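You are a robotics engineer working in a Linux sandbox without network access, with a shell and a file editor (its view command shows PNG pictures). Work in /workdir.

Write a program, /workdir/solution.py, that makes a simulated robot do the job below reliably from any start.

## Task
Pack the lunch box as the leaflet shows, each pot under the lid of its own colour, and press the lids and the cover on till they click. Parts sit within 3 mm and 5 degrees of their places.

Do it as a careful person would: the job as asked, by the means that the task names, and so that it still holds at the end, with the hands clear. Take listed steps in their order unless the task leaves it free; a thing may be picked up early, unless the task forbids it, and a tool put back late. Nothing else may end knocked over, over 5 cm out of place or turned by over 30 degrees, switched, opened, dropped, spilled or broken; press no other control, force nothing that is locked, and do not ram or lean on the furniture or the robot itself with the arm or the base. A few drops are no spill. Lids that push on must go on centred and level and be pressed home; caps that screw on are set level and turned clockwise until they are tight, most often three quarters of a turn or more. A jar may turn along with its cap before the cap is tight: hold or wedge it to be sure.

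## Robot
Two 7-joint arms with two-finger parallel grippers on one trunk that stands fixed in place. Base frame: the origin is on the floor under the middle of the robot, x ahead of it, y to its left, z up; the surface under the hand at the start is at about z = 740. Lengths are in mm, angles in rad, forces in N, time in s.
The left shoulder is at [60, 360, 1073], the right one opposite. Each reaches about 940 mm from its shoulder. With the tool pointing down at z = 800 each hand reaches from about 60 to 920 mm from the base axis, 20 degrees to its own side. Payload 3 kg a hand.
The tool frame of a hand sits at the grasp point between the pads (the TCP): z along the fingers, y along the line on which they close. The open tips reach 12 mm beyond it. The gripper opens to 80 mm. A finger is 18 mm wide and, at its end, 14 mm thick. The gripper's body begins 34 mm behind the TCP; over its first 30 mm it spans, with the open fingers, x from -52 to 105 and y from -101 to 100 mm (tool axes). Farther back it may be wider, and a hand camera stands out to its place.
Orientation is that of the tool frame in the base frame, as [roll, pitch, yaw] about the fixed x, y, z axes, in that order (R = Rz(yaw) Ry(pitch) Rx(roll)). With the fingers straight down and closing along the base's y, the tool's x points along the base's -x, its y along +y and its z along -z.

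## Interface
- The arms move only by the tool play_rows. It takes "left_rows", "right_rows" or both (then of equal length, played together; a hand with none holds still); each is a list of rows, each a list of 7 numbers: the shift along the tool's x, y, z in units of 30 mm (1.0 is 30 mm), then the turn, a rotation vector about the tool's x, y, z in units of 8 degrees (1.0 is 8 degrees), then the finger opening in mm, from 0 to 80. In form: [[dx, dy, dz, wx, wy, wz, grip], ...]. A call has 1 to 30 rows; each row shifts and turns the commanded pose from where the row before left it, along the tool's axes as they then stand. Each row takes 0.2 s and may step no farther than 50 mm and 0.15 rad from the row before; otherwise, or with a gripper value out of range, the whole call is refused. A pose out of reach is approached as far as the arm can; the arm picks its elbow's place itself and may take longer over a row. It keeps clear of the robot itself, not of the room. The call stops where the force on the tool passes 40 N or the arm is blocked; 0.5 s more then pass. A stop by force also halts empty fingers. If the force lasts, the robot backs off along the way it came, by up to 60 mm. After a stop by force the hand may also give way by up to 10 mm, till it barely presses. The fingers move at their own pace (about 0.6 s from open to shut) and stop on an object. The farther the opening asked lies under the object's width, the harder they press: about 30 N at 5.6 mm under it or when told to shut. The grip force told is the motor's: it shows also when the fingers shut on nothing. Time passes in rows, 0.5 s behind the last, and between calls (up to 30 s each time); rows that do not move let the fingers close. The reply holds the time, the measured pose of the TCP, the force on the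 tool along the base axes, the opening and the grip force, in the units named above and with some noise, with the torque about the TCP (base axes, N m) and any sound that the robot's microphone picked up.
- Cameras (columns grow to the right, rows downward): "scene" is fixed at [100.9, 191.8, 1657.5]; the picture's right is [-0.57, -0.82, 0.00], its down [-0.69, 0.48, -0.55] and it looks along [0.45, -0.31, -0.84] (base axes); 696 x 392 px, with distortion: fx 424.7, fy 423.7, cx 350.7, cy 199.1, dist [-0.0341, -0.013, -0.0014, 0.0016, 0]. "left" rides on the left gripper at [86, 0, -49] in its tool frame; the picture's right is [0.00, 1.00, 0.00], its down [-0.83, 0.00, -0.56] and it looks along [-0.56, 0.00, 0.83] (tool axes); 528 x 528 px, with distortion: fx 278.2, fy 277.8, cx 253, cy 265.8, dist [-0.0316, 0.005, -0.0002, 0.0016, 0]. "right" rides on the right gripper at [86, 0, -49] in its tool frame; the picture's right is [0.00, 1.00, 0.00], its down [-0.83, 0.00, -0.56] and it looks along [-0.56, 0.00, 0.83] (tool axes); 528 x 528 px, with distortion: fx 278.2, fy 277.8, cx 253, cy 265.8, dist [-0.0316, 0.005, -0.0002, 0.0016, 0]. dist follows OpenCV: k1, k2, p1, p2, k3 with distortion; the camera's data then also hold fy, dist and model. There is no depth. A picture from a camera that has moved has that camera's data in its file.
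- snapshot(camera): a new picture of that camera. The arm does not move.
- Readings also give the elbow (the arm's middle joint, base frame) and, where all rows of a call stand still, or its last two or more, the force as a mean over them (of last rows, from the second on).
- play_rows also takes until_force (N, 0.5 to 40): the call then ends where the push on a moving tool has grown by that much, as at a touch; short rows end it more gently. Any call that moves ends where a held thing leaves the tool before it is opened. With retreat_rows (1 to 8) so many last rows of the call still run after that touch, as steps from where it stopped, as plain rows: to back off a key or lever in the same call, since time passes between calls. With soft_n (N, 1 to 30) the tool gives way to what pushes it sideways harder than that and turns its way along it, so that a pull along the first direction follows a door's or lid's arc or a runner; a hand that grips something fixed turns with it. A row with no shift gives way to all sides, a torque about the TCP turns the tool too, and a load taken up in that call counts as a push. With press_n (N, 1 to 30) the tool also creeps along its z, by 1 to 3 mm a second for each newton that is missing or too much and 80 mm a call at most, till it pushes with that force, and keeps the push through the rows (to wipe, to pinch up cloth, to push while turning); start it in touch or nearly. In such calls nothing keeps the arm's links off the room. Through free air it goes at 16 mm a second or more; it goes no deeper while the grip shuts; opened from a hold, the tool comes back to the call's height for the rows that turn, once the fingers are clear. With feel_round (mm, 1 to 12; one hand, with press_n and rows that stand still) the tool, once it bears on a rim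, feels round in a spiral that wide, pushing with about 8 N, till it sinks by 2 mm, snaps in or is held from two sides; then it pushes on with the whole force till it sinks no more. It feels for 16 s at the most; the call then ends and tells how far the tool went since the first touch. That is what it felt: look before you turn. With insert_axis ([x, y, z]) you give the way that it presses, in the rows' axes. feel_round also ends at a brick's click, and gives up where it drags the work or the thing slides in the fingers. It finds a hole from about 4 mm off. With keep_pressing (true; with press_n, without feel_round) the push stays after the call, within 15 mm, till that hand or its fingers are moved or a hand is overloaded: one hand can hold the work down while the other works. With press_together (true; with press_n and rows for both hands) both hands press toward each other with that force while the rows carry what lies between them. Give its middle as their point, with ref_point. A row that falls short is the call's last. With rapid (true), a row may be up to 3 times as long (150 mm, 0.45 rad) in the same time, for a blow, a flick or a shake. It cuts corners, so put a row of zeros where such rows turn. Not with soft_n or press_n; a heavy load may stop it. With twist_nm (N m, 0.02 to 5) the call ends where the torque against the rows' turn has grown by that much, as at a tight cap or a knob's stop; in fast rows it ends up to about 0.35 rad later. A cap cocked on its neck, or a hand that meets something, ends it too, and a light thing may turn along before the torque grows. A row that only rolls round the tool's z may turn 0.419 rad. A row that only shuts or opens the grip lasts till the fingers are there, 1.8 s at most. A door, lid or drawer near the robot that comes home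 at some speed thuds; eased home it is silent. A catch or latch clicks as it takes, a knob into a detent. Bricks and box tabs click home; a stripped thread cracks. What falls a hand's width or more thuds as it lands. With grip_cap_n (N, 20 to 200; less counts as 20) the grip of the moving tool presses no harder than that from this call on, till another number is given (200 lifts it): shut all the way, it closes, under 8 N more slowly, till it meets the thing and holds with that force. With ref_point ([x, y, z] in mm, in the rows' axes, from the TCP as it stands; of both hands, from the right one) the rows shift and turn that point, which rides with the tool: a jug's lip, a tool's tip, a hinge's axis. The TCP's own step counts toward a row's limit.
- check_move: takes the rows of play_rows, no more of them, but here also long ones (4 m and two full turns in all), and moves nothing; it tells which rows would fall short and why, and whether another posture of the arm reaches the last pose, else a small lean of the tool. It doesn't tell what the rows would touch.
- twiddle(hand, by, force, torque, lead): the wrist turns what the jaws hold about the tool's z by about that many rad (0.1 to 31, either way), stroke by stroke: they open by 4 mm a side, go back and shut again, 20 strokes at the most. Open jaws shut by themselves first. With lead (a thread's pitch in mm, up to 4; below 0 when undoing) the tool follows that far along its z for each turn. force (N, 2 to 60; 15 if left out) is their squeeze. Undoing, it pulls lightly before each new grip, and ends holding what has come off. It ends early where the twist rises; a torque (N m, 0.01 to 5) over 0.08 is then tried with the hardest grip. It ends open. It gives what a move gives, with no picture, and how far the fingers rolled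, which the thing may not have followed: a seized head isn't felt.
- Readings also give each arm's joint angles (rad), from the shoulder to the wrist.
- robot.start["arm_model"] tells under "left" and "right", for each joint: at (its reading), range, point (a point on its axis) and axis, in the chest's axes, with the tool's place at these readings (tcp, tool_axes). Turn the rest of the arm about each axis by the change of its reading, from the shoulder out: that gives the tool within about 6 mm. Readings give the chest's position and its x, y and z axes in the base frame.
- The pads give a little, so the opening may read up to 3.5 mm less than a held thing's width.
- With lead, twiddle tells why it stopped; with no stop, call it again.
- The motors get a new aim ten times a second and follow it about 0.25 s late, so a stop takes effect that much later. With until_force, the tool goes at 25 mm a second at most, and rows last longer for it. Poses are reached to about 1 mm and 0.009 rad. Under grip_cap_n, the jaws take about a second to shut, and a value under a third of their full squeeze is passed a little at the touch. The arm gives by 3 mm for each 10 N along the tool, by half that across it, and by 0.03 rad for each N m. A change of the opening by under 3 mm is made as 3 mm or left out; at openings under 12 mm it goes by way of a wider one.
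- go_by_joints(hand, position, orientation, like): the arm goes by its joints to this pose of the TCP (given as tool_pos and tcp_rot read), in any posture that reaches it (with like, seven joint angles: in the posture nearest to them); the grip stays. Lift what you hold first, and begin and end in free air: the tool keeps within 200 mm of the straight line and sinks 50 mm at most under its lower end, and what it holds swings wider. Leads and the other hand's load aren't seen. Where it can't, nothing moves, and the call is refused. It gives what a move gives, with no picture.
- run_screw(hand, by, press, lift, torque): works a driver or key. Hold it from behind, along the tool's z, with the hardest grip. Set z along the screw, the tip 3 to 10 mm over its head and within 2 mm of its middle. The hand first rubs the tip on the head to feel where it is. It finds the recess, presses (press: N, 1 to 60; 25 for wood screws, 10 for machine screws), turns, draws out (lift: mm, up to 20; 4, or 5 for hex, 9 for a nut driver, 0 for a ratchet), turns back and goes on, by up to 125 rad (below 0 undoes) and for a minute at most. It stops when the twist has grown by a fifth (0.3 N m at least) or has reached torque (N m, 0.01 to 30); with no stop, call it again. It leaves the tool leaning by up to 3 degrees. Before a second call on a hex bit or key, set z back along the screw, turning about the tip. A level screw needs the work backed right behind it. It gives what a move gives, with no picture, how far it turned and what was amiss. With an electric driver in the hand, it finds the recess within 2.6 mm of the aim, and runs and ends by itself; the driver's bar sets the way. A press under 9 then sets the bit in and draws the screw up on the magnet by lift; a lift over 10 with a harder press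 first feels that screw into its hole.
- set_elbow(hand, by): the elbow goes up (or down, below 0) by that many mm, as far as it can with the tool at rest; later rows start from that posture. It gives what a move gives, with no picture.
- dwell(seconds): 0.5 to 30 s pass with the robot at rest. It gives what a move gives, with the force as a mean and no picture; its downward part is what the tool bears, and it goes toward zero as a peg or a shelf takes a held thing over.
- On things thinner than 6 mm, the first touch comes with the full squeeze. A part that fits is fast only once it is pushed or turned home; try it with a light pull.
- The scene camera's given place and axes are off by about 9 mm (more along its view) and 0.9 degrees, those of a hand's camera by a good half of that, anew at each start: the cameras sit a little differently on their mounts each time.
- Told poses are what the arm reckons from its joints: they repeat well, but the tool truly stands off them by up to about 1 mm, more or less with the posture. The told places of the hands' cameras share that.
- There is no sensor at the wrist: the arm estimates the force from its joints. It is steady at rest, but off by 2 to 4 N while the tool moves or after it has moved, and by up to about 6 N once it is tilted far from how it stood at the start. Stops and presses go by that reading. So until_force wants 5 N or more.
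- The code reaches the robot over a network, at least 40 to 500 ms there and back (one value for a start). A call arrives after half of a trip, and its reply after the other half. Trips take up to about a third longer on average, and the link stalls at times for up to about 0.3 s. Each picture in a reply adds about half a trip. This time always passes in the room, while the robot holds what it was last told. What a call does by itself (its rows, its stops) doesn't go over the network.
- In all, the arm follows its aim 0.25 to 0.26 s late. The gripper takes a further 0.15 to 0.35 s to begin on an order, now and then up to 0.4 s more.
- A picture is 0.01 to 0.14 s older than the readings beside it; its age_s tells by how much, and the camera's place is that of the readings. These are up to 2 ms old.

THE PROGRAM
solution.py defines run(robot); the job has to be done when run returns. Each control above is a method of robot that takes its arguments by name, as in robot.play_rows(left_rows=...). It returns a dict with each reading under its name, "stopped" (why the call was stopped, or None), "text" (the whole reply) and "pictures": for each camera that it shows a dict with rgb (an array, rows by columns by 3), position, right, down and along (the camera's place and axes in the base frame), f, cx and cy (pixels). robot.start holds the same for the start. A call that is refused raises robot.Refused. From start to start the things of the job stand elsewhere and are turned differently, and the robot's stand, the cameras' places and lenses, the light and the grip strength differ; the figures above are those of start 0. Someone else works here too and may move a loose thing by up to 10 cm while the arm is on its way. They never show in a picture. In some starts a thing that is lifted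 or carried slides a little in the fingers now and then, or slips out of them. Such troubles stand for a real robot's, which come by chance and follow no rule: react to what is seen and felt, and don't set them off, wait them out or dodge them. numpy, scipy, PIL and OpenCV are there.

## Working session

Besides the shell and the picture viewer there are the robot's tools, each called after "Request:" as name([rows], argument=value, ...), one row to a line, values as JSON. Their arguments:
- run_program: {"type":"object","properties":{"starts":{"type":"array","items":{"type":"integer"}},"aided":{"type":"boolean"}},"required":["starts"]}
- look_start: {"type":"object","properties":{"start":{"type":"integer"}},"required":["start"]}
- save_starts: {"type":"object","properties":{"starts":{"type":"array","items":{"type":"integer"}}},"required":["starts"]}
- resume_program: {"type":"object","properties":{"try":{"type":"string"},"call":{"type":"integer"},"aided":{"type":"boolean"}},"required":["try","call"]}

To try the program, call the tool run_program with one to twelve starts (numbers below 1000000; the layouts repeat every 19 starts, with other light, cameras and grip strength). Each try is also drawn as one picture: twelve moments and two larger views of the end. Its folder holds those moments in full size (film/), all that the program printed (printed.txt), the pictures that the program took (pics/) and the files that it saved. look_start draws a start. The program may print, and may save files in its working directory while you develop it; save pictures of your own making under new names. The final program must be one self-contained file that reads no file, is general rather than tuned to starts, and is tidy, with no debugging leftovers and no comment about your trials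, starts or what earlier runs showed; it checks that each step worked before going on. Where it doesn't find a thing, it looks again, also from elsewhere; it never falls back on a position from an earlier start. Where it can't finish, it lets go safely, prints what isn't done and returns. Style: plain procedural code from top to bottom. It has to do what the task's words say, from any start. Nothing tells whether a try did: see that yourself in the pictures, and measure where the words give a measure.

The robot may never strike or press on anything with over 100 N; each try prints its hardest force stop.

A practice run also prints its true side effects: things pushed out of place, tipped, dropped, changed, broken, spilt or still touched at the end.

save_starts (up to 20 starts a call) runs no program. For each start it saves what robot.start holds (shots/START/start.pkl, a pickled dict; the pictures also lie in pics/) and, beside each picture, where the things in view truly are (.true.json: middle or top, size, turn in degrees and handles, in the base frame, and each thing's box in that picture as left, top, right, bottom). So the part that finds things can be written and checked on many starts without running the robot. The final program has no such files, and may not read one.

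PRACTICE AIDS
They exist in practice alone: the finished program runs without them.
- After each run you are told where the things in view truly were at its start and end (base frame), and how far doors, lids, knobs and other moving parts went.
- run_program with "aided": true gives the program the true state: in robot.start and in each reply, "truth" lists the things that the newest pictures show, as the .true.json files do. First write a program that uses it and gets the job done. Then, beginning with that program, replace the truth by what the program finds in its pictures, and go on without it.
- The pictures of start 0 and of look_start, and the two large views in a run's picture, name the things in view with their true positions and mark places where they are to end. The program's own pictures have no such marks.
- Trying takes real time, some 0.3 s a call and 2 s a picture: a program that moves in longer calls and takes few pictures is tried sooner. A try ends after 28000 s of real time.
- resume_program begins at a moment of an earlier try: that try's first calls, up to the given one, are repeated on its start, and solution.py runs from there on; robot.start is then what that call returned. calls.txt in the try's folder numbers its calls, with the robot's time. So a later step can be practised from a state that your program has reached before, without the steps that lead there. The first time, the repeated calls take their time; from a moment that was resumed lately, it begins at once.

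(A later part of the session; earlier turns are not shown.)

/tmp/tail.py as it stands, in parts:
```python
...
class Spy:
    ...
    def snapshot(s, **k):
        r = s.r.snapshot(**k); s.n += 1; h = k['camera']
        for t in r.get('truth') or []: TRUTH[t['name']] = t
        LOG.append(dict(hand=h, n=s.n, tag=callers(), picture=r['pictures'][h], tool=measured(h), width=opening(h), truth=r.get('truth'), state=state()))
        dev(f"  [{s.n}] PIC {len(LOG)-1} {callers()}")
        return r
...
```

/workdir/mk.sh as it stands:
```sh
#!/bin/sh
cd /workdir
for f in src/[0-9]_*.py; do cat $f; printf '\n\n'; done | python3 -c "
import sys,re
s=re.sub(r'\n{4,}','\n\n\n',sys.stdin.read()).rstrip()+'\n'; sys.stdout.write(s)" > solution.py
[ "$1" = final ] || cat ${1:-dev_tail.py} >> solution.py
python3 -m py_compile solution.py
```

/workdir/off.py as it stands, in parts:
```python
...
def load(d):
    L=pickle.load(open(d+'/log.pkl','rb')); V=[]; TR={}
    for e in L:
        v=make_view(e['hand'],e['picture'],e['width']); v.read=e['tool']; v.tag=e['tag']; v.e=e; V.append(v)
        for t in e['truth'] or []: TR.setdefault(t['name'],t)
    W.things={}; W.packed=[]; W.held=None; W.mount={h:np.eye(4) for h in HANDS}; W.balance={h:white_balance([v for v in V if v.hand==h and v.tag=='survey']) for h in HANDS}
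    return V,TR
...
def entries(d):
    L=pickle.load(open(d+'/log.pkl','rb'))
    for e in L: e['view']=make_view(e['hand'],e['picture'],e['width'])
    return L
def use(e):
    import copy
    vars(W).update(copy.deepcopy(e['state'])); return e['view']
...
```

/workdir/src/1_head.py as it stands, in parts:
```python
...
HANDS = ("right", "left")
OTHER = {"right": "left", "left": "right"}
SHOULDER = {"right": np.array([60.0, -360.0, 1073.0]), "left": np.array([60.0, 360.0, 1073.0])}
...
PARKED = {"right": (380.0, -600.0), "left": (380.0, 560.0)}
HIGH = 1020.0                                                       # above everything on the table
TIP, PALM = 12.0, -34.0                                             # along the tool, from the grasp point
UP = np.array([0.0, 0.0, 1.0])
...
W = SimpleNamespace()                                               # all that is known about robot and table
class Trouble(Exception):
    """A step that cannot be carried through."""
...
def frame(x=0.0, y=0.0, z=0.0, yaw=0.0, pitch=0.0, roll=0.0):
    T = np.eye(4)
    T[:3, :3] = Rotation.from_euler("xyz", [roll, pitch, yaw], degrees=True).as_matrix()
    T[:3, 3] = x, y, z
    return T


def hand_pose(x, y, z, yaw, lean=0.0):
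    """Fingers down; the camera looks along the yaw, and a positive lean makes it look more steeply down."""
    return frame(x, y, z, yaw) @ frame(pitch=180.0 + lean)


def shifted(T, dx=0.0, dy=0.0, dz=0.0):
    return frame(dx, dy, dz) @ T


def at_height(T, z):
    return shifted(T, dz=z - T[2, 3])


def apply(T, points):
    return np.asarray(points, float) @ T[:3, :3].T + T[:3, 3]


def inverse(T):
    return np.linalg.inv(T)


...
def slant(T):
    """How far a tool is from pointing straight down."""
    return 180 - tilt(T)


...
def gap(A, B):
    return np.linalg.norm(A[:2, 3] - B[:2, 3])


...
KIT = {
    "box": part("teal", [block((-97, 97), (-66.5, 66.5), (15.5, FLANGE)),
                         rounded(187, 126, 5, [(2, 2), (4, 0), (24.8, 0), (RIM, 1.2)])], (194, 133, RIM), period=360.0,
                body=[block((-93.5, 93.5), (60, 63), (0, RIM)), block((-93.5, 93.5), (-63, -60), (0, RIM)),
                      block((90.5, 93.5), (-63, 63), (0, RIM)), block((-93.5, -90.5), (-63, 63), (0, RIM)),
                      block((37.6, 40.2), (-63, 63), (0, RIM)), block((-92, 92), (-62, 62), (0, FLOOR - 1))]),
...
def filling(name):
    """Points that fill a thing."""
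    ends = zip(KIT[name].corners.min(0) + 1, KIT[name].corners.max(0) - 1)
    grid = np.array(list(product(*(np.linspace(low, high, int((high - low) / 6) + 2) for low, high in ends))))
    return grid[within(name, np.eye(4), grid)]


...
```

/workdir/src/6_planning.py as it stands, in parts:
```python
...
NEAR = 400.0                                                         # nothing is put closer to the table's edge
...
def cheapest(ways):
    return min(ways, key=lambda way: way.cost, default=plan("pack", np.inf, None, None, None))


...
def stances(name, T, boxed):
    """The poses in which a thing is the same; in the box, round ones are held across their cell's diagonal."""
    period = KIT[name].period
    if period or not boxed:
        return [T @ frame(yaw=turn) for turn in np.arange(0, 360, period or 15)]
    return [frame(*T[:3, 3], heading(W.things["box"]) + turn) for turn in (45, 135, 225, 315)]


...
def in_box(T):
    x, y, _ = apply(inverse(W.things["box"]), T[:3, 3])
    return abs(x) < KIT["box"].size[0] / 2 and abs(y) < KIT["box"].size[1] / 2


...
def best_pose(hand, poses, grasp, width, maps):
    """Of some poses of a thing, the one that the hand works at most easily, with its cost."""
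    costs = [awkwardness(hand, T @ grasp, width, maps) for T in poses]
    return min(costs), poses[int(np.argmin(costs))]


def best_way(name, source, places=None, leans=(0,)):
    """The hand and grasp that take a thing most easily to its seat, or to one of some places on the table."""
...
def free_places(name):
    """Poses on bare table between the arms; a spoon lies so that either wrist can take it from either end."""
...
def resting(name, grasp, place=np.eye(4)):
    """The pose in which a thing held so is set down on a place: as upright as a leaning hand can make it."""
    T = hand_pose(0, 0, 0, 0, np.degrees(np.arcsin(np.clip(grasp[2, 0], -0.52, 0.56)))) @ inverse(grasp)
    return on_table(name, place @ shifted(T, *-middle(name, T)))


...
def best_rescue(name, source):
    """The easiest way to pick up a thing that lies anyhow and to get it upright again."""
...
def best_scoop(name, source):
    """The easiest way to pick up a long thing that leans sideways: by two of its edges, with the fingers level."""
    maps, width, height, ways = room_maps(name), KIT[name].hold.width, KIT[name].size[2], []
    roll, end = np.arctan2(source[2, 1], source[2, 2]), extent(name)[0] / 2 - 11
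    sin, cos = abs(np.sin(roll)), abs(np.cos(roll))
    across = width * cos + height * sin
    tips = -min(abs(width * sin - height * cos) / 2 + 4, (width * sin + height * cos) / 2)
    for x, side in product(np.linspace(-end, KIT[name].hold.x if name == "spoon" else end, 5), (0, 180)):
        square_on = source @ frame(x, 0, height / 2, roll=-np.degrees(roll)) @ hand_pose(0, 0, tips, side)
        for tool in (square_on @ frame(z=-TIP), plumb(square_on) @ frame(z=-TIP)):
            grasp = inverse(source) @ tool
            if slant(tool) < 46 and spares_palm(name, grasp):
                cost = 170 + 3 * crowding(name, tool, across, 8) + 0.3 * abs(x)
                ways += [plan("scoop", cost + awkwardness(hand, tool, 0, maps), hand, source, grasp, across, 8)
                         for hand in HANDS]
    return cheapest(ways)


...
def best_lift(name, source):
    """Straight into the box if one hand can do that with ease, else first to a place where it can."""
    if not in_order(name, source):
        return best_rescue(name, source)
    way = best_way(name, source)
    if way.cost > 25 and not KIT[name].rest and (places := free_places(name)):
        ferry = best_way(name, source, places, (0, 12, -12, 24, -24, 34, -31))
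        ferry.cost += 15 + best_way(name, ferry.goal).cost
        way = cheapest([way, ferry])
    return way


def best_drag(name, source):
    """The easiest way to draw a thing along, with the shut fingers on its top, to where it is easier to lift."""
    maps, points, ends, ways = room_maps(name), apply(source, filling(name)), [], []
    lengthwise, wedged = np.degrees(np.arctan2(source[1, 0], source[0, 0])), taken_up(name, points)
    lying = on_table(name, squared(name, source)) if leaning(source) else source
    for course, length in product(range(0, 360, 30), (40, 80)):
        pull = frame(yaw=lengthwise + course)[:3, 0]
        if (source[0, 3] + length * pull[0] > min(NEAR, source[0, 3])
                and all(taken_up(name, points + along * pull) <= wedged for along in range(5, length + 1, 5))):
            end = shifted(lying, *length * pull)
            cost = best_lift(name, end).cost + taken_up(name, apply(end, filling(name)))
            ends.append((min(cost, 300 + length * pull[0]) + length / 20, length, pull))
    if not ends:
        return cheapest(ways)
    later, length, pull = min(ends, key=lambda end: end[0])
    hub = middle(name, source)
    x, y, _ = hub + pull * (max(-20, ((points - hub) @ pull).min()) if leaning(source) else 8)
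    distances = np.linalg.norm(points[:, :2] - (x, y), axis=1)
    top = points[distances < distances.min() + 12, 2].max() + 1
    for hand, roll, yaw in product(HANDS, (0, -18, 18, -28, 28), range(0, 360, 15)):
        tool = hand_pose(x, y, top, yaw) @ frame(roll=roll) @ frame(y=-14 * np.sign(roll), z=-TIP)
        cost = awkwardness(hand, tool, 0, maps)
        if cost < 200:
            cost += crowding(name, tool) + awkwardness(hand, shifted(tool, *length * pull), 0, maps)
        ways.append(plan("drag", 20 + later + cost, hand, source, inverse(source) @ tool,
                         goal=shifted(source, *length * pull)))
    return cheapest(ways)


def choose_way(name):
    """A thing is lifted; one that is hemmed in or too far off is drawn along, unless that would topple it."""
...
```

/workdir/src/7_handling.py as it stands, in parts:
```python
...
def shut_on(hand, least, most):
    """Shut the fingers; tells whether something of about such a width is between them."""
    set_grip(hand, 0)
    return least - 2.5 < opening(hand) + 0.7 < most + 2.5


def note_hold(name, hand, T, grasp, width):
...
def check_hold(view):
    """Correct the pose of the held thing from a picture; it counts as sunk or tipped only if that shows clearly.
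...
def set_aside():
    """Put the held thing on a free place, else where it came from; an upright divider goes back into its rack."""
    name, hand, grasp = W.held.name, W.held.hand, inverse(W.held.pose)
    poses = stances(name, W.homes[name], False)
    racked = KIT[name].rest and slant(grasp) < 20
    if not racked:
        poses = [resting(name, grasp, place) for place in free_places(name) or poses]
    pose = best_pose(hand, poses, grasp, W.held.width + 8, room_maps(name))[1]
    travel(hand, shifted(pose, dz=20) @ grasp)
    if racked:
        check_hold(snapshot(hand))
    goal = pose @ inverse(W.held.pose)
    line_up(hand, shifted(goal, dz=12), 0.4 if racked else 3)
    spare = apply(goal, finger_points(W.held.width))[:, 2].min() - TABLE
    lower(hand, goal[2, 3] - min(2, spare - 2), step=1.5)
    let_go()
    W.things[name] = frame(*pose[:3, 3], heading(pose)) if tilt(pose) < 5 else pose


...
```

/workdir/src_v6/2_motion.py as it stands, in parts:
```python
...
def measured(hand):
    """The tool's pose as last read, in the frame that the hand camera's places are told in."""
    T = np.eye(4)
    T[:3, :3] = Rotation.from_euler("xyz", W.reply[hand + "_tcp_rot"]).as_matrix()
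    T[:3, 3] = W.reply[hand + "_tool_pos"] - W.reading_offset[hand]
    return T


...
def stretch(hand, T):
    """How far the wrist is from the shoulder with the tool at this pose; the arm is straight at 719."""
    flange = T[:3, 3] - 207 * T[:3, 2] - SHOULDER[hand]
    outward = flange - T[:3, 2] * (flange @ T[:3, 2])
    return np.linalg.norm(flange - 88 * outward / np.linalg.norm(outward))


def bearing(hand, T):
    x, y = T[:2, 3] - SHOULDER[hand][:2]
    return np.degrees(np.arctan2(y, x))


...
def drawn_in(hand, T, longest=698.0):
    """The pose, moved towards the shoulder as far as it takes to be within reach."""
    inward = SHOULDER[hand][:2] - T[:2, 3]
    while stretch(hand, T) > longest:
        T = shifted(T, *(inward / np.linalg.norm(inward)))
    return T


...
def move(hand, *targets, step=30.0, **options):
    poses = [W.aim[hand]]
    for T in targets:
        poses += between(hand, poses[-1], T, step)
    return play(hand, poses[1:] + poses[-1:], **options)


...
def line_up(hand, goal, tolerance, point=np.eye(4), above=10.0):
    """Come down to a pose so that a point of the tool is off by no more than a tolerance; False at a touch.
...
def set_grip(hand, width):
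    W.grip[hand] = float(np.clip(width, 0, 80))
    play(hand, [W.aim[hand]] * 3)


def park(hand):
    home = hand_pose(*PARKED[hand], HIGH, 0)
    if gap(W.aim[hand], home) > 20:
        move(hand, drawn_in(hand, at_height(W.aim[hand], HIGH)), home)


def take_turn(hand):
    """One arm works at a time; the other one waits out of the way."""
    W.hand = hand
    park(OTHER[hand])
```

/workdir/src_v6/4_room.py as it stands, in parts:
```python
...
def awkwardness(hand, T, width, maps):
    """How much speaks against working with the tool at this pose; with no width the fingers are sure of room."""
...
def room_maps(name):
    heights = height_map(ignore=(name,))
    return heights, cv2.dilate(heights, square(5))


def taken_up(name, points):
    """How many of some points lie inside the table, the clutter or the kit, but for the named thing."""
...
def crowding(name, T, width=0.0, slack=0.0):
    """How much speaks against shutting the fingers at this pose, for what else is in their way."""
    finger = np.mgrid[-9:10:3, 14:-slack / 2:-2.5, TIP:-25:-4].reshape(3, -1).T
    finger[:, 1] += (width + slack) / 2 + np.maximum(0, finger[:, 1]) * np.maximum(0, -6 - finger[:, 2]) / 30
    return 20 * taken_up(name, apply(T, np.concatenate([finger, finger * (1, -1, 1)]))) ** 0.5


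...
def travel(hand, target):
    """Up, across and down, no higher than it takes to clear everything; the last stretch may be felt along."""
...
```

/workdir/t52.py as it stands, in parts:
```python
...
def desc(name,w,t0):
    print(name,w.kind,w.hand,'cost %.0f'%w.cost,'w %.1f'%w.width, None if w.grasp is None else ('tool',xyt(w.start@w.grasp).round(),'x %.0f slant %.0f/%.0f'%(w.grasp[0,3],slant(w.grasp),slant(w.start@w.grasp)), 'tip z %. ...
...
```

Request:
resume_program(try="027_start126", call=696)

```text
start 126: the program ran to its end; ended at 1351 s after 15 calls; force stops 0; side effects: none; picture: runs/030_start126/film.png
truly, at the start (base frame, mm): lunch box middle [614.0, -50.0, 753.0], turned -83.0 degrees; white divider middle [505.0, -277.0, 760.0], turned -90.0 degrees; orange divider middle [547.0, -277.0, 760.0], turned -90.0 degrees; red pot middle [446.0, 9.0, 761.0], turned -24.0 degrees; yellow pot middle [394.0, 94.0, 761.0], turned 56.0 degrees; green pot middle [453.0, -144.0, 761.0], turned -7.0 degrees; blue pot middle [555.0, 147.0, 761.0], turned 97.0 degrees; ice pack middle [623.0, -302.0, 757.0], turned -1.0 degrees; picnic spoon middle [589.0, -435.0, 746.0], turned 18.0 degrees; red lid middle [894.0, 192.0, 746.0], turned 5.0 degrees; yellow lid middle [756.0, -3.0, 746.0], turned 135.0 degrees; green lid middle [679.0, 135.0, 746.0], turned 6.0 degrees; blue lid middle [765.0, 121.0, 746.0], turned 100.0 degrees; lunch box cover middle [734.0, -304.0, 768.0], turned -90.0 degrees; slotted block middle [526.0, -277.0, 746.0], turned -90.0 degrees; grinding cone middle [530.0, 335.0, 753.0], turned -90.0 degrees
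truly, at the end (base frame, mm): lunch box middle [615.0, -50.0, 753.0], turned -83.0 degrees; yellow pot middle [646.0, -51.0, 765.0], turned 3.0 degrees; ice pack middle [624.0, -115.0, 761.0], turned 96.0 degrees; picnic spoon middle [461.0, -128.0, 746.0], turned -61.0 degrees; yellow lid middle [646.0, -51.0, 783.0], turned 151.0 degrees; lunch box cover middle [734.0, -304.0, 768.0], turned -90.0 degrees; napkin middle [423.0, -599.0, 759.0], its own corners [[512.0, -559.0, 741.0], [508.0, -657.0, 744.0], [405.0, -692.0, 741.0], [366.0, -488.0, 743.0]], 25% lying open; pillar middle [659.0, 450.0, 781.0], turned -90.0 degrees; mill case middle [690.0, 585.0, 825.0], turned -90.0 degrees; pillar middle [715.0, 450.0, 781.0], turned -90.0 degrees; grinding ring middle [670.0, 360.0, 754.0], turned -90.0 degrees; parts block middle [715.0, 450.0, 750.0], turned -90.0 degrees; mill shaft middle [771.0, 450.0, 812.0], turned -90.0 degrees; red slat middle [360.0, -920.0, 746.0], turned -92.0 degrees; red slat middle [420.0, -920.0, 746.0], turned -89.0 degrees; red slat middle [480.0, -920.0, 746.0], turned -86.0 degrees
-0.2]
    ['left hand out of reach, approached as far as the arm can: row 1']
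park t 1316.6 [377.3, 560.4, 1020.5] [3.14, 0.001, -3.136] [-0.569, -0.471, 0.005, 2.686, 0.003, 0.925, -0.56] [1.1, 322.1, 1392.0] None 80.1 [-0.3, -0.6, 1.1]
    ["left joints allow a turn about the tool's z of: [3.84, -3.491]"]
by joints t 1317.9 [380.1, 560.0, 1020.3] [3.14, 0.001, -3.138] [-0.229, -0.487, -0.328, 2.677, -0.19, 0.935, -0.405] [-22.9, 368.1, 1389.0] None 80.1 [-0.2, 0.4, 0.5]
    []
again t 1318.6 [380.2, 559.9, 1020.3] [3.14, 0.001, -3.138] [-0.23, -0.487, -0.328, 2.677, -0.188, 0.935, -0.405] [-22.9, 368.1, 1389.0] None 80.1 [-0.2, 0.4, 0.6]
    []
move t 1323.4 [497.7, -0.6, 900.4] [-3.142, -0.002, 3.14] [0.36, 0.314, 0.333, 2.152, -0.155, 0.7, 0.794] [211.1, 274.1, 1348.8] None 80.1 [-1.3, 1.7, 0.3]
    ["left joints allow a turn about the tool's z of: [4.887, -1.396]"]
move t 1326.6 [697.0, -101.6, 899.6] [-3.136, 0.002, 1.566] [0.387, 1.065, 0.468, 0.92, -0.426, 1.239, -0.801] [335.2, 207.9, 1162.0] None 80.1 [0.1, 0.8, 0.4]
    ["left joints allow a turn about the tool's z of: [2.967, -2.967]"]
move t 1330.9 [447.3, -150.3, 900.4] [3.14, 0.004, -2.36] [0.75, 0.489, 0.185, 1.855, -0.124, 0.812, 1.782] [210.0, 199.2, 1314.0] None 80.1 [0.2, 1.0, 0.3]
    ["left joints allow a turn about the tool's z of: [5.934, -0.349]"]
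move t 1336.6 [598.8, 199.3, 900.6] [-3.138, -0.002, 0.517] [-0.284, 0.34, 0.579, 2.166, -0.29, 0.71, -2.135] [236.0, 365.0, 1348.0] None 80.1 [0.6, 0.3, 0.3]
    ["left joints allow a turn about the tool's z of: [1.92, -4.538]"]
move t 1342.8 [398.1, 99.5, 900.3] [-3.138, -0.002, -2.1] [0.164, -0.051, 0.499, 2.641, 0.051, 0.543, 1.66] [108.9, 311.9, 1392.0] None 80.1 [0.4, 2.2, -0.7]
    ["left joints allow a turn about the tool's z of: [5.236, -0.349]"]
move t 1345.2 [497.6, -0.9, 900.2] [3.14, 0.004, 3.138] [0.129, 0.351, 0.567, 2.15, -0.291, 0.71, 0.887] [226.8, 294.2, 1346.0] None 80.1 [0.2, 0.9, 0.4]
    ["left joints allow a turn about the tool's z of: [5.061, -1.222]"]
move t 1349.9 [379.3, 560.0, 900.3] [-3.14, -0.002, 3.138] [-0.496, -0.178, -0.07, 2.794, -0.024, 0.525, -0.548] [78.9, 377.3, 1399.1] None 80.1 [-0.7, 1.2, 0.6]
    ["left joints allow a turn about the tool's z of: [3.84, -2.793]"]
elbow t 1350.8 [379.4, 559.8, 900.5] [-3.141, -0.002, 3.138] [-0.496, -0.178, -0.068, 2.794, -0.024, 0.525, -0.545] [78.9, 377.3, 1399.1] None 80.1 [-0.3, 1.0, 0.3]
    ['left hand out of reach, approached as far as the arm can: row 1']
```

```bash
cd /workdir; cat runs/030*/printed.txt | cut -c1-300 | head -12; python3 -c "
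import pickle
A=pickle.load(open('runs/019_start3/arm.pkl','rb'))
for h in ('left','right'):
    for k,v in A[h].items(): print(h,k,v)
print([k for k in A])
"
```

```text
start t 1302.3 [382.0, -599.4, 1019.2] [3.136, -0.005, -3.14] [-1.976, -1.1, 1.169, 2.519, 0.977, 1.41, -1.401] [235.1, -145.1, 1245.1] None 80.1 [2.8, -2.1, 0.3]
    ["left joints allow a turn about the tool's z of: [2.618, -2.967]"]
by joints t 1305.9 [380.2, -600.1, 1019.4] [-3.14, -0.004, 3.139] [-0.251, -0.412, -0.387, 2.609, -0.194, 0.929, -0.489] [-1.9, -376.1, 1392.9] None 80.1 [0.4, -1.6, 0.7]
    []
up 10 t 1306.8 [379.9, -599.8, 1030.0] [3.141, -0.004, 3.138] [-0.253, -0.429, -0.382, 2.595, -0.194, 0.958, -0.487] [-7.1, -373.8, 1392.1] None 80.1 [1.1, -1.7, -0.8]
    ["right joints allow a turn about the tool's z of: [2.793, -3.84]"]
up2 t 1309.2 [455.0, -131.3, 1020.8] [3.142, -0.288, 0.518] [-0.091, 0.747, 1.335, 1.778, -1.038, 1.381, -1.105] [295.1, 301.2, 1291.9] None 80.1 [-1.2, 2.4, 0.8]
    ["left joints allow a turn about the tool's z of: [2.618, -3.316]"]
elbow t 1310.8 [455.2, -132.1, 1020.6] [-3.142, -0.286, 0.518] [0.347, 0.36, 0.689, 1.822, -0.583, 1.098, -1.333] [203.0, 253.0, 1346.1] None 80.1 [0.3, 1.2, -0.2]
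    ['left hand out of reach, approached as far as the arm can: row 1']
park t 1316.6 [377.3, 560.4, 1020.5] [3.14, 0.001, -3.136] [-0.569, -0.471, 0.005, 2.686, 0.003, 0.925, -0.56] [1.1, 322.1, 1392.0] None 80.1 [-0.3, -0.6, 1.1]
    ["left joints allow a turn about the tool's z of: [3.84, -3.491]"]
left at [0.04136, -0.02443, 0.01117, 2.17381, 0.00052, 0.99449, 0.05009]
left range [[-2.86234, 2.86234], [-1.72788, 1.72788], [-2.86234, 2.86234], [0.10472, 3.03687], [-2.86234, 2.86234], [-0.57596, 3.12414], [-3.64774, 2.07694]]
left point [[60.0, 360.0, 0.0], [60.0, 360.0, 0.0], [52.3, 360.3, 315.9], [134.6, 356.0, 317.9], [500.7, 336.7, 177.1], [500.7, 336.7, 177.1], [588.4, 332.1, 69.9]]
left axis [[0.0, 0.0, -1.0], [0.0414, 0.9991, 0.0], [0.0245, -0.001, -0.9997], [0.0526, 0.9986, 0.0003], [-0.8361, 0.0439, 0.5467], [0.0524, 0.9986, -0.0001], [0.0021, 0.0, 1.0]]
left slides [False, False, False, False, False, False, False]
left tcp [588.2, 332.1, -30.1]
left tool_axes [[-1.0, 0.0022, 0.0021], [0.0022, 1.0, 0.0], [-0.0021, 0.0, -1.0]]
right at [0.09687, -0.02985, 0.06318, 2.14222, 0.00192, 1.02905, 0.159]
right range [[-2.86234, 2.86234], [-1.72788, 1.72788], [-2.86234, 2.86234], [0.10472, 3.03687], [-2.86234, 2.86234], [-0.57596, 3.12414], [-3.64774, 2.07694]]
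right point [[60.0, -360.0, 0.0], [60.0, -360.0, 0.0], [50.6, -360.9, 315.9], [132.0, -347.8, 318.3], [498.9, -288.8, 191.0], [498.9, -288.8, 191.0], [585.8, -274.9, 84.0]]
right axis [[0.0, 0.0, 1.0], [-0.0967, 0.9953, 0.0], [-0.0297, -0.0029, 0.9996], [-0.1594, 0.9872, -0.0019], [0.846, 0.1356, -0.5156], [-0.1584, 0.9874, -0.0002], [0.0, -0.0002, -1.0]]
right slides [False, False, False, False, False, False, False]
right tcp [585.8, -274.9, -16.0]
right tool_axes [[-1.0, -0.0001, 0.0], [-0.0001, 1.0, -0.0002], [0.0, -0.0002, -1.0]]
['left', 'right']
```

```bash
cd /workdir && cat > /tmp/exp_tail.py <<'EOF'


def run(robot):
    W.robot, W.reply, W.hand, W.held, W.snapped = robot, robot.start, "right", None, False
    W.reading_offset = {hand: np.zeros(3) for hand in HANDS}
    W.aim = {hand: measured(hand) for hand in HANDS}
    W.grip = {hand: 80.0 for hand in HANDS}
    f = open('exp.txt', 'w')
    def say(tag, h):
        E = inverse(W.aim[h]) @ measured(h)
        print(tag, 't', W.reply['t'], E[:3, 3].round(1), Rotation.from_matrix(E[:3, :3]).as_rotvec().round(3), W.reply[h + '_joint angles'], W.reply[h + '_elbow'], W.reply['stopped'], [l for l in W.reply['text'].split('\n') if not l.startswith(('left_', 'right_', 't:', 'chest', 'truth')) and 'allow a turn' not in l], file=f, flush=True)
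    def elbow(h, by):
        try: W.reply = robot.set_elbow(hand=h, by=by)
        except robot.Refused as e: print('refused', e, file=f)
        say('elbow %d' % by, h)
    say('start', 'right')
    elbow('right', 400); elbow('right', 200); elbow('right', 200)
    move('right', shifted(W.aim['right'], dz=10)); say('up 10', 'right')
    move('left', at_height(W.aim['left'], 900)); say('up', 'left')
    elbow('left', 200); elbow('left', 200)
    park('left'); say('park', 'left')
    move('right', hand_pose(560, -100, 900, 20)); say('move', 'right')
    for k in range(8):
        elbow('right', -30); elbow('right', 200)
    for k in range(3):
        move('right', shifted(W.aim['right'], dz=10), W.aim['right']); say('bob', 'right')
EOF
./mk.sh /tmp/exp_tail.py
```

```text
(no output)
```

Request:
resume_program(try="027_start126", call=696)

```text
start 126: the program ran to its end; ended at 1351 s after 28 calls; force stops 0; side effects: none; picture: runs/031_start126/film.png
truly, at the start (base frame, mm): lunch box middle [614.0, -50.0, 753.0], turned -83.0 degrees; white divider middle [505.0, -277.0, 760.0], turned -90.0 degrees; orange divider middle [547.0, -277.0, 760.0], turned -90.0 degrees; red pot middle [446.0, 9.0, 761.0], turned -24.0 degrees; yellow pot middle [394.0, 94.0, 761.0], turned 56.0 degrees; green pot middle [453.0, -144.0, 761.0], turned -7.0 degrees; blue pot middle [555.0, 147.0, 761.0], turned 97.0 degrees; ice pack middle [623.0, -302.0, 757.0], turned -1.0 degrees; picnic spoon middle [589.0, -435.0, 746.0], turned 18.0 degrees; red lid middle [894.0, 192.0, 746.0], turned 5.0 degrees; yellow lid middle [756.0, -3.0, 746.0], turned 135.0 degrees; green lid middle [679.0, 135.0, 746.0], turned 6.0 degrees; blue lid middle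 [765.0, 121.0, 746.0], turned 100.0 degrees; lunch box cover middle [734.0, -304.0, 768.0], turned -90.0 degrees; slotted block middle [526.0, -277.0, 746.0], turned -90.0 degrees; grinding cone middle [530.0, 335.0, 753.0], turned -90.0 degrees
truly, at the end (base frame, mm): lunch box middle [615.0, -50.0, 753.0], turned -83.0 degrees; white divider middle [611.0, -24.0, 760.0], turned -83.0 degrees; orange divider middle [611.0, -24.0, 760.0], turned -173.0 degrees; red pot middle [637.0, 12.0, 765.0], turned -59.0 degrees; yellow pot middle [646.0, -51.0, 765.0], turned 3.0 degrees; green pot middle [577.0, 5.0, 765.0], turned -23.0 degrees; blue pot middle [585.0, -60.0, 765.0], turned 60.0 degrees; ice pack middle [624.0, -115.0, 761.0], turned 96.0 degrees; picnic spoon middle [461.0, -128.0, 746.0], turned -61.0 degrees; red lid middle [637.0, 12.0, 783.0], turned 26.0 degrees; yellow lid middle [646.0, -51.0, 783.0], turned 151.0 degrees; green lid middle [577.0, 5.0, 783.0], turned 99.0 degrees; blue lid middle [585.0, -60.0, 783.0], turned 34.0 degrees; lunch box cover middle [734.0, -304.0, 768.0], turned -90.0 degrees; slotted block middle [526.0, -277.0, 746.0], turned -90.0 degrees; thumb nut middle [530.0, 460.0, 746.0], turned -90.0 degrees
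```

```bash
cd /workdir && cat runs/031*/exp.txt | cut -c1-260
```

```text
start t 1302.3 [ 0. -0. -0.] [ 0. -0. -0.] [-1.976, -1.1, 1.169, 2.519, 0.977, 1.41, -1.401] [235.1, -145.1, 1245.1] None []
elbow 400 t 1304.2 [ 0.2 -0.3  0.3] [-0.    -0.     0.002] [-1.22, -0.442, 0.572, 2.599, 0.29, 0.949, -0.867] [77.0, -277.0, 1388.0] None ['right hand out of reach, approached as far as the arm can: row 1']
elbow 200 t 1305.3 [-0.2  0.  -0.1] [ 0. -0. -0.] [-0.983, -0.396, 0.339, 2.604, 0.162, 0.927, -0.768] [55.1, -302.9, 1394.8] None ['right hand out of reach, approached as far as the arm can: row 1']
elbow 200 t 1306.2 [ 0.  -0.1 -0.1] [ 0. -0. -0.] [-0.983, -0.396, 0.34, 2.604, 0.164, 0.929, -0.768] [55.1, -302.9, 1394.8] None ['right hand out of reach, approached as far as the arm can: row 1']
up 10 t 1307.2 [-0.1 -0.1  0.5] [ 0. -0. -0.] [-0.981, -0.412, 0.333, 2.59, 0.162, 0.956, -0.77] [51.8, -299.2, 1394.0] None []
up t 1308.8 [-0.5 -0.7 -0.3] [-0.001 -0.     0.   ] [-0.007, 0.883, 1.162, 1.845, -1.203, 1.232, -0.988] [326.1, 286.0, 1248.0] None []
elbow 200 t 1310.4 [ 0.2 -0.  -0.6] [-0.001 -0.     0.   ] [0.503, 0.508, 0.487, 1.892, -0.691, 0.885, -1.215] [232.0, 220.9, 1314.0] None ['left hand out of reach, approached as far as the arm can: row 1']
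elbow 200 t 1311.5 [-0.2 -0.1 -0.6] [-0.001 -0.     0.   ] [0.693, 0.469, 0.276, 1.904, -0.569, 0.834, -1.286] [209.9, 206.1, 1319.1] None ['left hand out of reach, approached as far as the arm can: row 1']
park t 1317.9 [ 3.3 -0.3  0.1] [-0.002 -0.002 -0.004] [-0.215, -0.501, -0.347, 2.684, -0.204, 0.939, -0.398] [-28.1, 369.9, 1386.9] None []
move t 1322.6 [-0.2 -0.6  2.2] [0.002 0.002 0.002] [-0.344, 0.436, 0.834, 2.147, -0.48, 0.752, 0.459] [254.1, -363.9, 1336.0] None []
elbow -30 t 1323.8 [-0.2 -0.7  2.1] [0.004 0.    0.003] [-0.592, 0.634, 1.115, 2.119, -0.77, 0.874, 0.642] [280.9, -419.2, 1306.0] None []
elbow 200 t 1325.7 [-0.5 -0.5  1.8] [0.001 0.004 0.002] [0.218, 0.304, 0.262, 2.164, -0.12, 0.689, 0.215] [221.9, -301.9, 1350.9] None ['right hand out of reach, approached as far as the arm can: row 1']
elbow -30 t 1327.4 [-0.3 -1.2  2.1] [0.002 0.004 0.002] [-0.482, 0.524, 0.984, 2.133, -0.618, 0.806, 0.548] [267.2, -391.1, 1324.1] None []
elbow 200 t 1328.9 [-0.2 -0.5  2. ] [0.001 0.004 0.002] [0.065, 0.321, 0.415, 2.161, -0.199, 0.698, 0.269] [229.2, -315.9, 1349.2] None ['right hand out of reach, approached as far as the arm can: row 1']
elbow -30 t 1330.4 [-0.3 -1.1  2.1] [0.002 0.004 0.002] [-0.476, 0.518, 0.979, 2.133, -0.613, 0.803, 0.545] [266.0, -389.0, 1325.2] None []
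elbow 200 t 1332.0 [-0.3 -0.4  1.9] [0.001 0.004 0.002] [0.042, 0.325, 0.438, 2.161, -0.211, 0.7, 0.276] [230.0, -318.0, 1349.0] None ['right hand out of reach, approached as far as the arm can: row 1']
elbow -30 t 1333.6 [-0.3 -1.   2.1] [0.002 0.004 0.002] [-0.485, 0.525, 0.988, 2.133, -0.621, 0.806, 0.55] [266.9, -391.0, 1323.9] None []
elbow 200 t 1335.1 [-0.2 -0.2  2. ] [0.001 0.004 0.002] [0.073, 0.321, 0.407, 2.161, -0.194, 0.698, 0.265] [229.1, -314.9, 1349.1] None ['right hand out of reach, approached as far as the arm can: row 1']
elbow -30 t 1336.6 [-0.3 -1.1  2.1] [0.002 0.004 0.002] [-0.48, 0.522, 0.983, 2.133, -0.616, 0.805, 0.546] [265.9, -390.0, 1323.9] None []
elbow 200 t 1338.1 [-0.3 -0.6  1.9] [0.001 0.004 0.002] [0.054, 0.323, 0.428, 2.161, -0.204, 0.698, 0.272] [229.9, -317.1, 1349.0] None ['right hand out of reach, approached as far as the arm can: row 1']
elbow -30 t 1339.7 [-0.7 -1.4  2.2] [0.002 0.004 0.002] [-0.487, 0.527, 0.991, 2.131, -0.625, 0.808, 0.552] [266.9, -391.9, 1323.0] None []
elbow 200 t 1341.2 [-0.5  0.1  1.9] [-0.001  0.004  0.   ] [0.073, 0.321, 0.408, 2.161, -0.194, 0.696, 0.264] [229.0, -315.0, 1349.1] None ['right hand out of reach, approached as far as the arm can: row 1']
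elbow -30 t 1342.7 [-0.5 -1.2  2. ] [0.002 0.003 0.001] [-0.478, 0.52, 0.983, 2.133, -0.614, 0.805, 0.546] [266.0, -390.0, 1323.9] None []
elbow 200 t 1344.2 [-0.6 -0.6  1.9] [0.001 0.003 0.001] [0.051, 0.325, 0.431, 2.161, -0.208, 0.7, 0.274] [230.0, -316.9, 1349.1] None ['right hand out of reach, approached as far as the arm can: row 1']
elbow -30 t 1345.8 [-0.6 -1.2  2. ] [0.002 0.003 0.001] [-0.482, 0.524, 0.986, 2.133, -0.62, 0.806, 0.548] [267.1, -391.0, 1324.3] None []
elbow 200 t 1347.3 [-0.5 -0.7  1.9] [0.001 0.003 0.001] [0.065, 0.321, 0.415, 2.161, -0.199, 0.698, 0.269] [229.1, -316.1, 1349.0] None ['right hand out of reach, approached as far as the arm can: row 1']
bob t 1348.5 [-0.5 -0.5  1.7] [0.002 0.003 0.001] [0.065, 0.321, 0.415, 2.161, -0.201, 0.7, 0.271] [229.1, -316.1, 1349.0] None []
bob t 1349.6 [-0.5 -0.6  2.2] [0.002 0.003 0.001] [0.066, 0.323, 0.415, 2.161, -0.201, 0.698, 0.271] [228.9, -315.1, 1348.9] None []
bob t 1350.8 [-0.3 -0.6  1.8] [0.002 0.003 0.001] [0.066, 0.321, 0.414, 2.162, -0.201, 0.698, 0.269] [228.9, -315.1, 1348.9] None []
```

```bash
cd /workdir && cp -r src src_v7 && cat t52.py t42.py t49.py && python3 - <<'EOF'
import re
def sub(f,a,b):
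    s=open(f).read(); assert s.count(a)==1,(f,a,s.count(a)); open(f,'w').write(s.replace(a,b))
sub('src/2_motion.py','''def park(hand):
    home = hand_pose(*PARKED[hand], HIGH, 0)
    if gap(W.aim[hand], home) > 20:
        move(hand, drawn_in(hand, at_height(W.aim[hand], HIGH)), home)


def take_turn(hand):
    """One arm works at a time; the other one waits out of the way."""
    W.hand = hand
    park(OTHER[hand])
''','''def raise_elbow(hand):
    """An elbow tends to sink to one side, where it may be in the other arm's way; this brings it back on top."""
    upright = frame(*SHOULDER[hand], bearing(hand, measured(hand) @ frame(z=FLANGE_BACK)))
    if abs(apply(inverse(upright), W.reply[hand + "_elbow"])[1]) > 110:
        W.reply = W.robot.set_elbow(hand=hand, by=300)


def park(hand):
    """Lead an arm out of the way; tells whether it got there."""
    home = hand_pose(*PARKED[hand], HIGH, 0)
    for _ in range(3):
        if gap(W.aim[hand], home) > 20:
            move(hand, drawn_in(hand, at_height(W.aim[hand], HIGH)), home)
        raise_elbow(hand)
    return gap(W.aim[hand], home) <= 20


def take_turn(hand):
    """One arm works at a time; the other one waits out of the way."""
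    W.hand = hand
    raise_elbow(hand)
    if not park(OTHER[hand]):
        raise Trouble(f"the {OTHER[hand]} arm does not get out of the way")
'''.replace('FLANGE_BACK','WRIST'))
sub('src/2_motion.py','flange = T[:3, 3] - 207 * T[:3, 2] - SHOULDER[hand]','flange = apply(T, (0, 0, WRIST)) - SHOULDER[hand]')
sub('src/1_head.py','TIP, PALM = 12.0, -34.0                                             #','TIP, PALM, WRIST = 12.0, -34.0, -207.0                              #')
sub('src/7_handling.py','''    """Put the held thing on a free place, else where it came from; an upright divider goes back into its rack."""
    name, hand, grasp = W.held.name, W.held.hand, inverse(W.held.pose)
    poses = stances(name, W.homes[name], False)
    racked = KIT[name].rest and slant(grasp) < 20
    if not racked:
        poses = [resting(name, grasp, place) for place in free_places(name) or poses]
    pose = best_pose(hand, poses, grasp, W.held.width + 8, room_maps(name))[1]
    travel(hand, shifted(pose, dz=20) @ grasp)
    if racked:
        check_hold(snapshot(hand))
    goal = pose @ inverse(W.held.pose)
    line_up(hand, shifted(goal, dz=12), 0.4 if racked else 3)
''','''    """Put the held thing on a free place, else where it came from."""
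    name, hand, grasp = W.held.name, W.held.hand, inverse(W.held.pose)
    poses = [resting(name, grasp, place) for place in free_places(name) or stances(name, W.homes[name], False)]
    pose = best_pose(hand, poses, grasp, W.held.width + 8, room_maps(name))[1]
    goal = pose @ grasp
    travel(hand, shifted(goal, dz=20))
    line_up(hand, shifted(goal, dz=12), 3)
''')
EOF
grep -n "homes" src/*.py
```

```text
from off import *
def desc(name,w,t0):
    print(name,w.kind,w.hand,'cost %.0f'%w.cost,'w %.1f'%w.width, None if w.grasp is None else ('tool',xyt(w.start@w.grasp).round(),'x %.0f slant %.0f/%.0f'%(w.grasp[0,3],slant(w.grasp),slant(w.start@w.grasp)), 'tip z %.1f'%(apply(w.start@w.grasp,(0,0,TIP))[2]-TABLE)),'PASS' if w.second is not None else '', (w.goal-w.start)[:2,3] if w.kind=='drag' else '','%.1fs'%(time.time()-t0),flush=True)
if __name__=='__main__':
  for d,i,n in (('026_start113',73,'white divider'),('026_start119',94,'orange divider'),('026_start120',114,'spoon'),('026_start122',104,'ice pack')):
    L=entries('runs/'+d); W.clutter=pickle.load(open('runs/'+d+'/states.pkl','rb'))[1]
    use(L[i]); W.failed=[]; W.held=None
    for f in (best_lift,best_scoop,best_drag):
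        t0=time.time(); desc(n,f(n,W.things[n]),t0)
    t0=time.time(); desc('=> '+n,choose_way(n),t0)
from off import *
def desc(name,w,t0):
    print(name,w.kind,w.hand,'cost %.0f'%w.cost,'w',w.width, None if w.grasp is None else ('tool',xyt(w.start@w.grasp).round(),'slant %.0f/%.0f'%(slant(w.grasp),slant(w.start@w.grasp))),'PASS' if w.second is not None else '','%.1fs'%(time.time()-t0),flush=True)
for d,i,n in (('023_start77',55,'green pot'),('023_start83',43,'green pot'),('023_start81',47,'blue pot'),('023_start90',78,'green lid'),('023_start86',43,'green pot'),('021_start41',31,'white divider')):
    L=entries('runs/'+d); W.clutter=pickle.load(open('runs/'+d+'/states.pkl','rb'))[1]
    use(L[i]); W.failed=[]; t0=time.time(); desc(n,choose_way(n),t0)
from off import *
ims=[]
for a in sys.argv[1:]:
    k,idx=a.split(':'); L=entries(glob.glob('runs/'+k)[0])
    for i in idx.split(','):
        im=L[int(i)]['view'].rgb[40:420,64:464,::-1].copy(); cv2.putText(im,k[-3:]+':'+i,(4,16),0,0.5,(255,255,255),1); ims.append(im)
mont(ims,4,'view/a.png')
src/7_handling.py:59:        W.homes.setdefault(name, W.things[name])
src/7_handling.py:112:    poses = [resting(name, grasp, place) for place in free_places(name) or stances(name, W.homes[name], False)]
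src/7_handling.py:369:    W.packed, W.failed, W.homes = [], [], {}
```

```bash
cd /workdir && python3 t42.py > /tmp/t42_before.txt; cat /tmp/t42_before.txt; python3 t49.py 027_start125:42,44 027_start129:127,129 027_start130:29,31 027_start128:137,139
```

```text
green pot ferry right cost 157 w 42 ('tool', array([635., -56., 792.,  74.]), 'slant 90/0')  0.4s
green pot ferry right cost 46 w 49 ('tool', array([706.,  18., 769., 179.]), 'slant 50/40')  0.4s
blue pot ferry left cost 17 w 49 ('tool', array([626., -25., 789.,  -7.]), 'slant 30/31')  0.7s
green lid ferry left cost 0 w 55.5 ('tool', array([ 559., -105.,  803.,  -85.]), 'slant 0/0')  0.7s
green pot ferry left cost 60 w 49 ('tool', array([ 541., -167.,  760.,  -93.]), 'slant 180/0') PASS 0.5s
white divider drag right cost 98 w 0.0 ('tool', array([ 504., -238.,  756.,   60.]), 'slant 90/0')  0.3s
```

View /workdir/view/a.png

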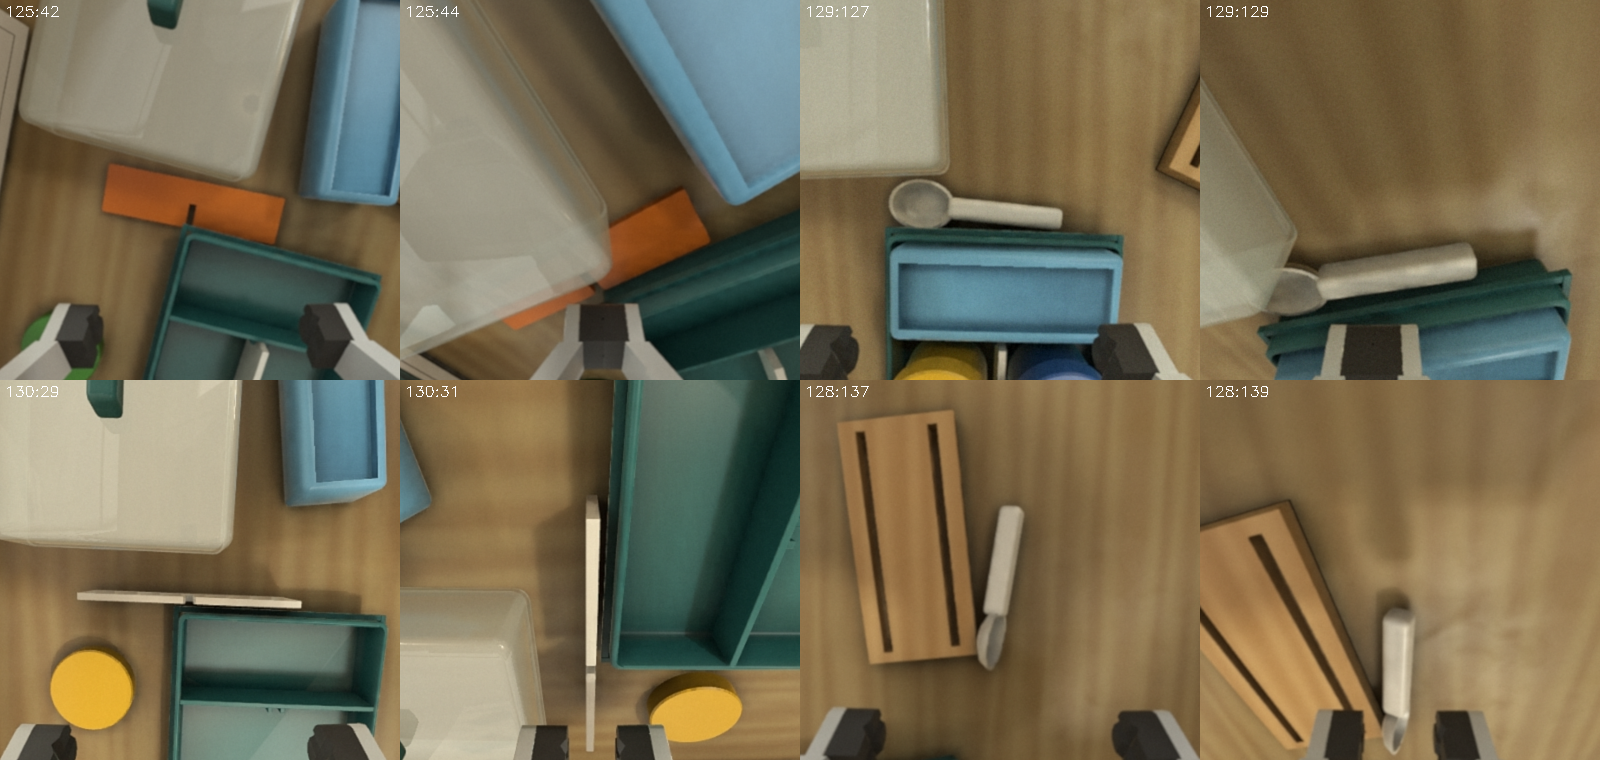

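```bash
cd /workdir && python3 - <<'EOF'
def sub(f,a,b):
    s=open(f).read(); assert s.count(a)==1,(f,a,s.count(a)); open(f,'w').write(s.replace(a,b))
f='src/6_planning.py'
sub(f,'''    way = best_way(name, source)
    if way.cost > 25 and not KIT[name].rest and (places := free_places(name)):
        ferry = best_way(name, source, places, (0, 12, -12, 24, -24, 34, -31))
        ferry.cost += 15 + best_way(name, ferry.goal).cost
        way = cheapest([way, ferry])
    return way
''','''    way, detour = best_way(name, source), 90 if KIT[name].rest else 15      # a divider on the table may topple
    if way.cost > detour + 10 and (places := free_places(name)):
        ferry = best_way(name, source, places, (0, 12, -12, 24, -24, 34, -31))
        ferry.cost += detour + best_way(name, ferry.goal).cost
        way = cheapest([way, ferry])
    if way.cost > 100 and KIT[name].period and not in_box(source):
        by_its_end = best_rescue(name, source)
        by_its_end.cost += 60
        way = cheapest([way, by_its_end])
    return way
''')
sub(f,'''    for course, length in product(range(0, 360, 30), (40, 80)):
        pull = frame(yaw=lengthwise + course)[:3, 0]
        if (source[0, 3] + length * pull[0] > min(NEAR, source[0, 3])
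                and all(taken_up(name, points + along * pull) <= wedged for along in range(5, length + 1, 5))):
            end = shifted(lying, *length * pull)
            cost = best_lift(name, end).cost + taken_up(name, apply(end, filling(name)))
            ends.append((min(cost, 300 + length * pull[0]) + length / 20, length, pull))
''','''    for course in (*range(0, 360, 30), 6, -6, 174, -174):
        pull = frame(yaw=lengthwise + course)[:3, 0]
        for length in range(5, 161, 5):
            end = shifted(lying, *length * pull)
            if end[0, 3] < min(NEAR, source[0, 3]) or taken_up(name, points + length * pull) > wedged:
                break
            if length % 40 == 0:
                cost = best_lift(name, end).cost + taken_up(name, apply(end, filling(name)))
                ends.append((min(cost, 300 + length * pull[0]) + (length / 25) ** 2, length, pull))
                if cost < 100:
                    break
''')
sub(f,'''    for hand, roll, yaw in product(HANDS, (0, -18, 18, -28, 28), range(0, 360, 15)):
        tool = hand_pose(x, y, top, yaw) @ frame(roll=roll) @ frame(y=-14 * np.sign(roll), z=-TIP)
        cost = awkwardness(hand, tool, 0, maps)
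''','''    for hand, roll, yaw, side in product(HANDS, (0, -18, 18, -28, 28), range(0, 360, 15), (0, 7, -7)):
        tool = hand_pose(x, y, top, yaw) @ frame(roll=roll) @ frame(side, -14 * np.sign(roll), -TIP)
        cost = awkwardness(hand, tool, 0, maps) + abs(side)
''')
sub(f,'''                cost = 170 + 3 * crowding(name, tool, across, 8) + 0.3 * abs(x)
''','''                cost = 170 + 3 * crowding(name, tool, across, 8) + crowding(name, tool, across, 18) / 5 + 0.3 * abs(x)
''')
sub('src/7_handling.py','''    set_grip(hand, 0)
    return least''','''    set_grip(hand, 0)
    if W.reply["stopped"]:                                           # a jolt halts the fingers
        set_grip(hand, 0)
    return least''')
EOF
cat > t53.py <<'EOF'
from t52 import *
for d,i,n in (('027_start125',44,'orange divider'),('027_start129',129,'spoon'),('027_start130',31,'white divider'),('027_start128',139,'spoon')):
    L=entries('runs/'+d); W.clutter=pickle.load(open('runs/'+d+'/states.pkl','rb'))[1]
    use(L[i]); W.failed=[]; W.held=None
    for f in (best_lift,best_drag):
        t0=time.time(); desc(n,f(n,W.things[n]),t0)
    t0=time.time(); desc('=> '+n,choose_way(n),t0)
EOF
python3 t53.py; python3 t52.py | grep '=>'; python3 t42.py
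```

```text
orange divider pack right cost 710 w 32.0 ('tool', array([ 644., -192.,  752.,    4.]), 'x -48 slant 90/0', 'tip z -0.3') PASS  0.0s
orange divider drag right cost 250 w 0.0 ('tool', array([ 684., -190.,  756.,   60.]), 'x -8 slant 90/0', 'tip z 4.0')  [-79.84  -5.09] 0.5s
=> orange divider drag right cost 250 w 0.0 ('tool', array([ 684., -190.,  756.,   60.]), 'x -8 slant 90/0', 'tip z 4.0')  [-79.84  -5.09] 0.5s
spoon pack right cost 373 w 12.0 ('tool', array([ 645., -337.,  758.,   -4.]), 'x -3 slant 0/0', 'tip z 6.5')   0.3s
spoon drag right cost 103 w 0.0 ('tool', array([ 640., -337.,  764.,   75.]), 'x -8 slant 0/0', 'tip z 12.0')  [-79.8   5.6] 3.2s
=> spoon drag right cost 103 w 0.0 ('tool', array([ 640., -337.,  764.,   75.]), 'x -8 slant 0/0', 'tip z 12.0')  [-79.8   5.6] 3.7s
white divider pack right cost 76 w 4.0 ('tool', array([ 739., -331.,  777.,    0.]), 'x 52 slant 0/0', 'tip z 25.0')   0.2s
white divider drag right cost 89 w 0.0 ('tool', array([ 680., -336.,  784.,   45.]), 'x -7 slant 0/0', 'tip z 32.0')  [-34.48 -20.28] 1.9s
=> white divider pack right cost 76 w 4.0 ('tool', array([ 739., -331.,  777.,    0.]), 'x 52 slant 0/0', 'tip z 25.0')   0.2s
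spoon ferry right cost 396 w 12.0 ('tool', array([ 526., -369.,  759.,   86.]), 'x -39 slant 90/24', 'tip z 8.2')   0.0s
spoon drag right cost 174 w 0.0 ('tool', array([ 525., -349.,  768.,   45.]), 'x -19 slant 66/0', 'tip z 16.1')  [-0.74 39.99] 0.8s
=> spoon scoop right cost 203 w 15.8 ('tool', array([ 522., -368.,  754.,   85.]), 'x -38 slant 66/0', 'tip z 2.1')   0.1s
=> white divider scoop right cost 179 w 29.8 ('tool', array([ 566., -250.,  757.,  138.]), 'x 25 slant 61/0', 'tip z 5.2')   0.1s
=> orange divider scoop right cost 178 w 30.4 ('tool', array([ 639., -148.,  752.,  142.]), 'x 24 slant 117/0', 'tip z 0.1')   0.1s
=> spoon scoop right cost 174 w 17.0 ('tool', array([552., -67., 774.,  -2.]), 'x -6 slant 53/0', 'tip z 21.6')   0.1s
=> ice pack drag right cost 23 w 0.0 ('tool', array([ 673., -159.,  806.,   60.]), 'x 0 slant 38/0', 'tip z 53.9')  [39.72 -4.72] 1.8s
green pot ferry right cost 157 w 42 ('tool', array([635., -56., 792.,  74.]), 'slant 90/0')  0.4s
green pot ferry right cost 46 w 49 ('tool', array([706.,  18., 769., 179.]), 'slant 50/40')  0.4s
blue pot ferry left cost 17 w 49 ('tool', array([626., -25., 789.,  -7.]), 'slant 30/31')  0.7s
green lid ferry left cost 0 w 55.5 ('tool', array([ 559., -105.,  803.,  -85.]), 'slant 0/0')  0.6s
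green pot ferry left cost 60 w 49 ('tool', array([ 541., -167.,  760.,  -93.]), 'slant 180/0') PASS 0.5s
white divider drag right cost 99 w 0.0 ('tool', array([ 504., -239.,  756.,   60.]), 'slant 90/0')  0.7s
```

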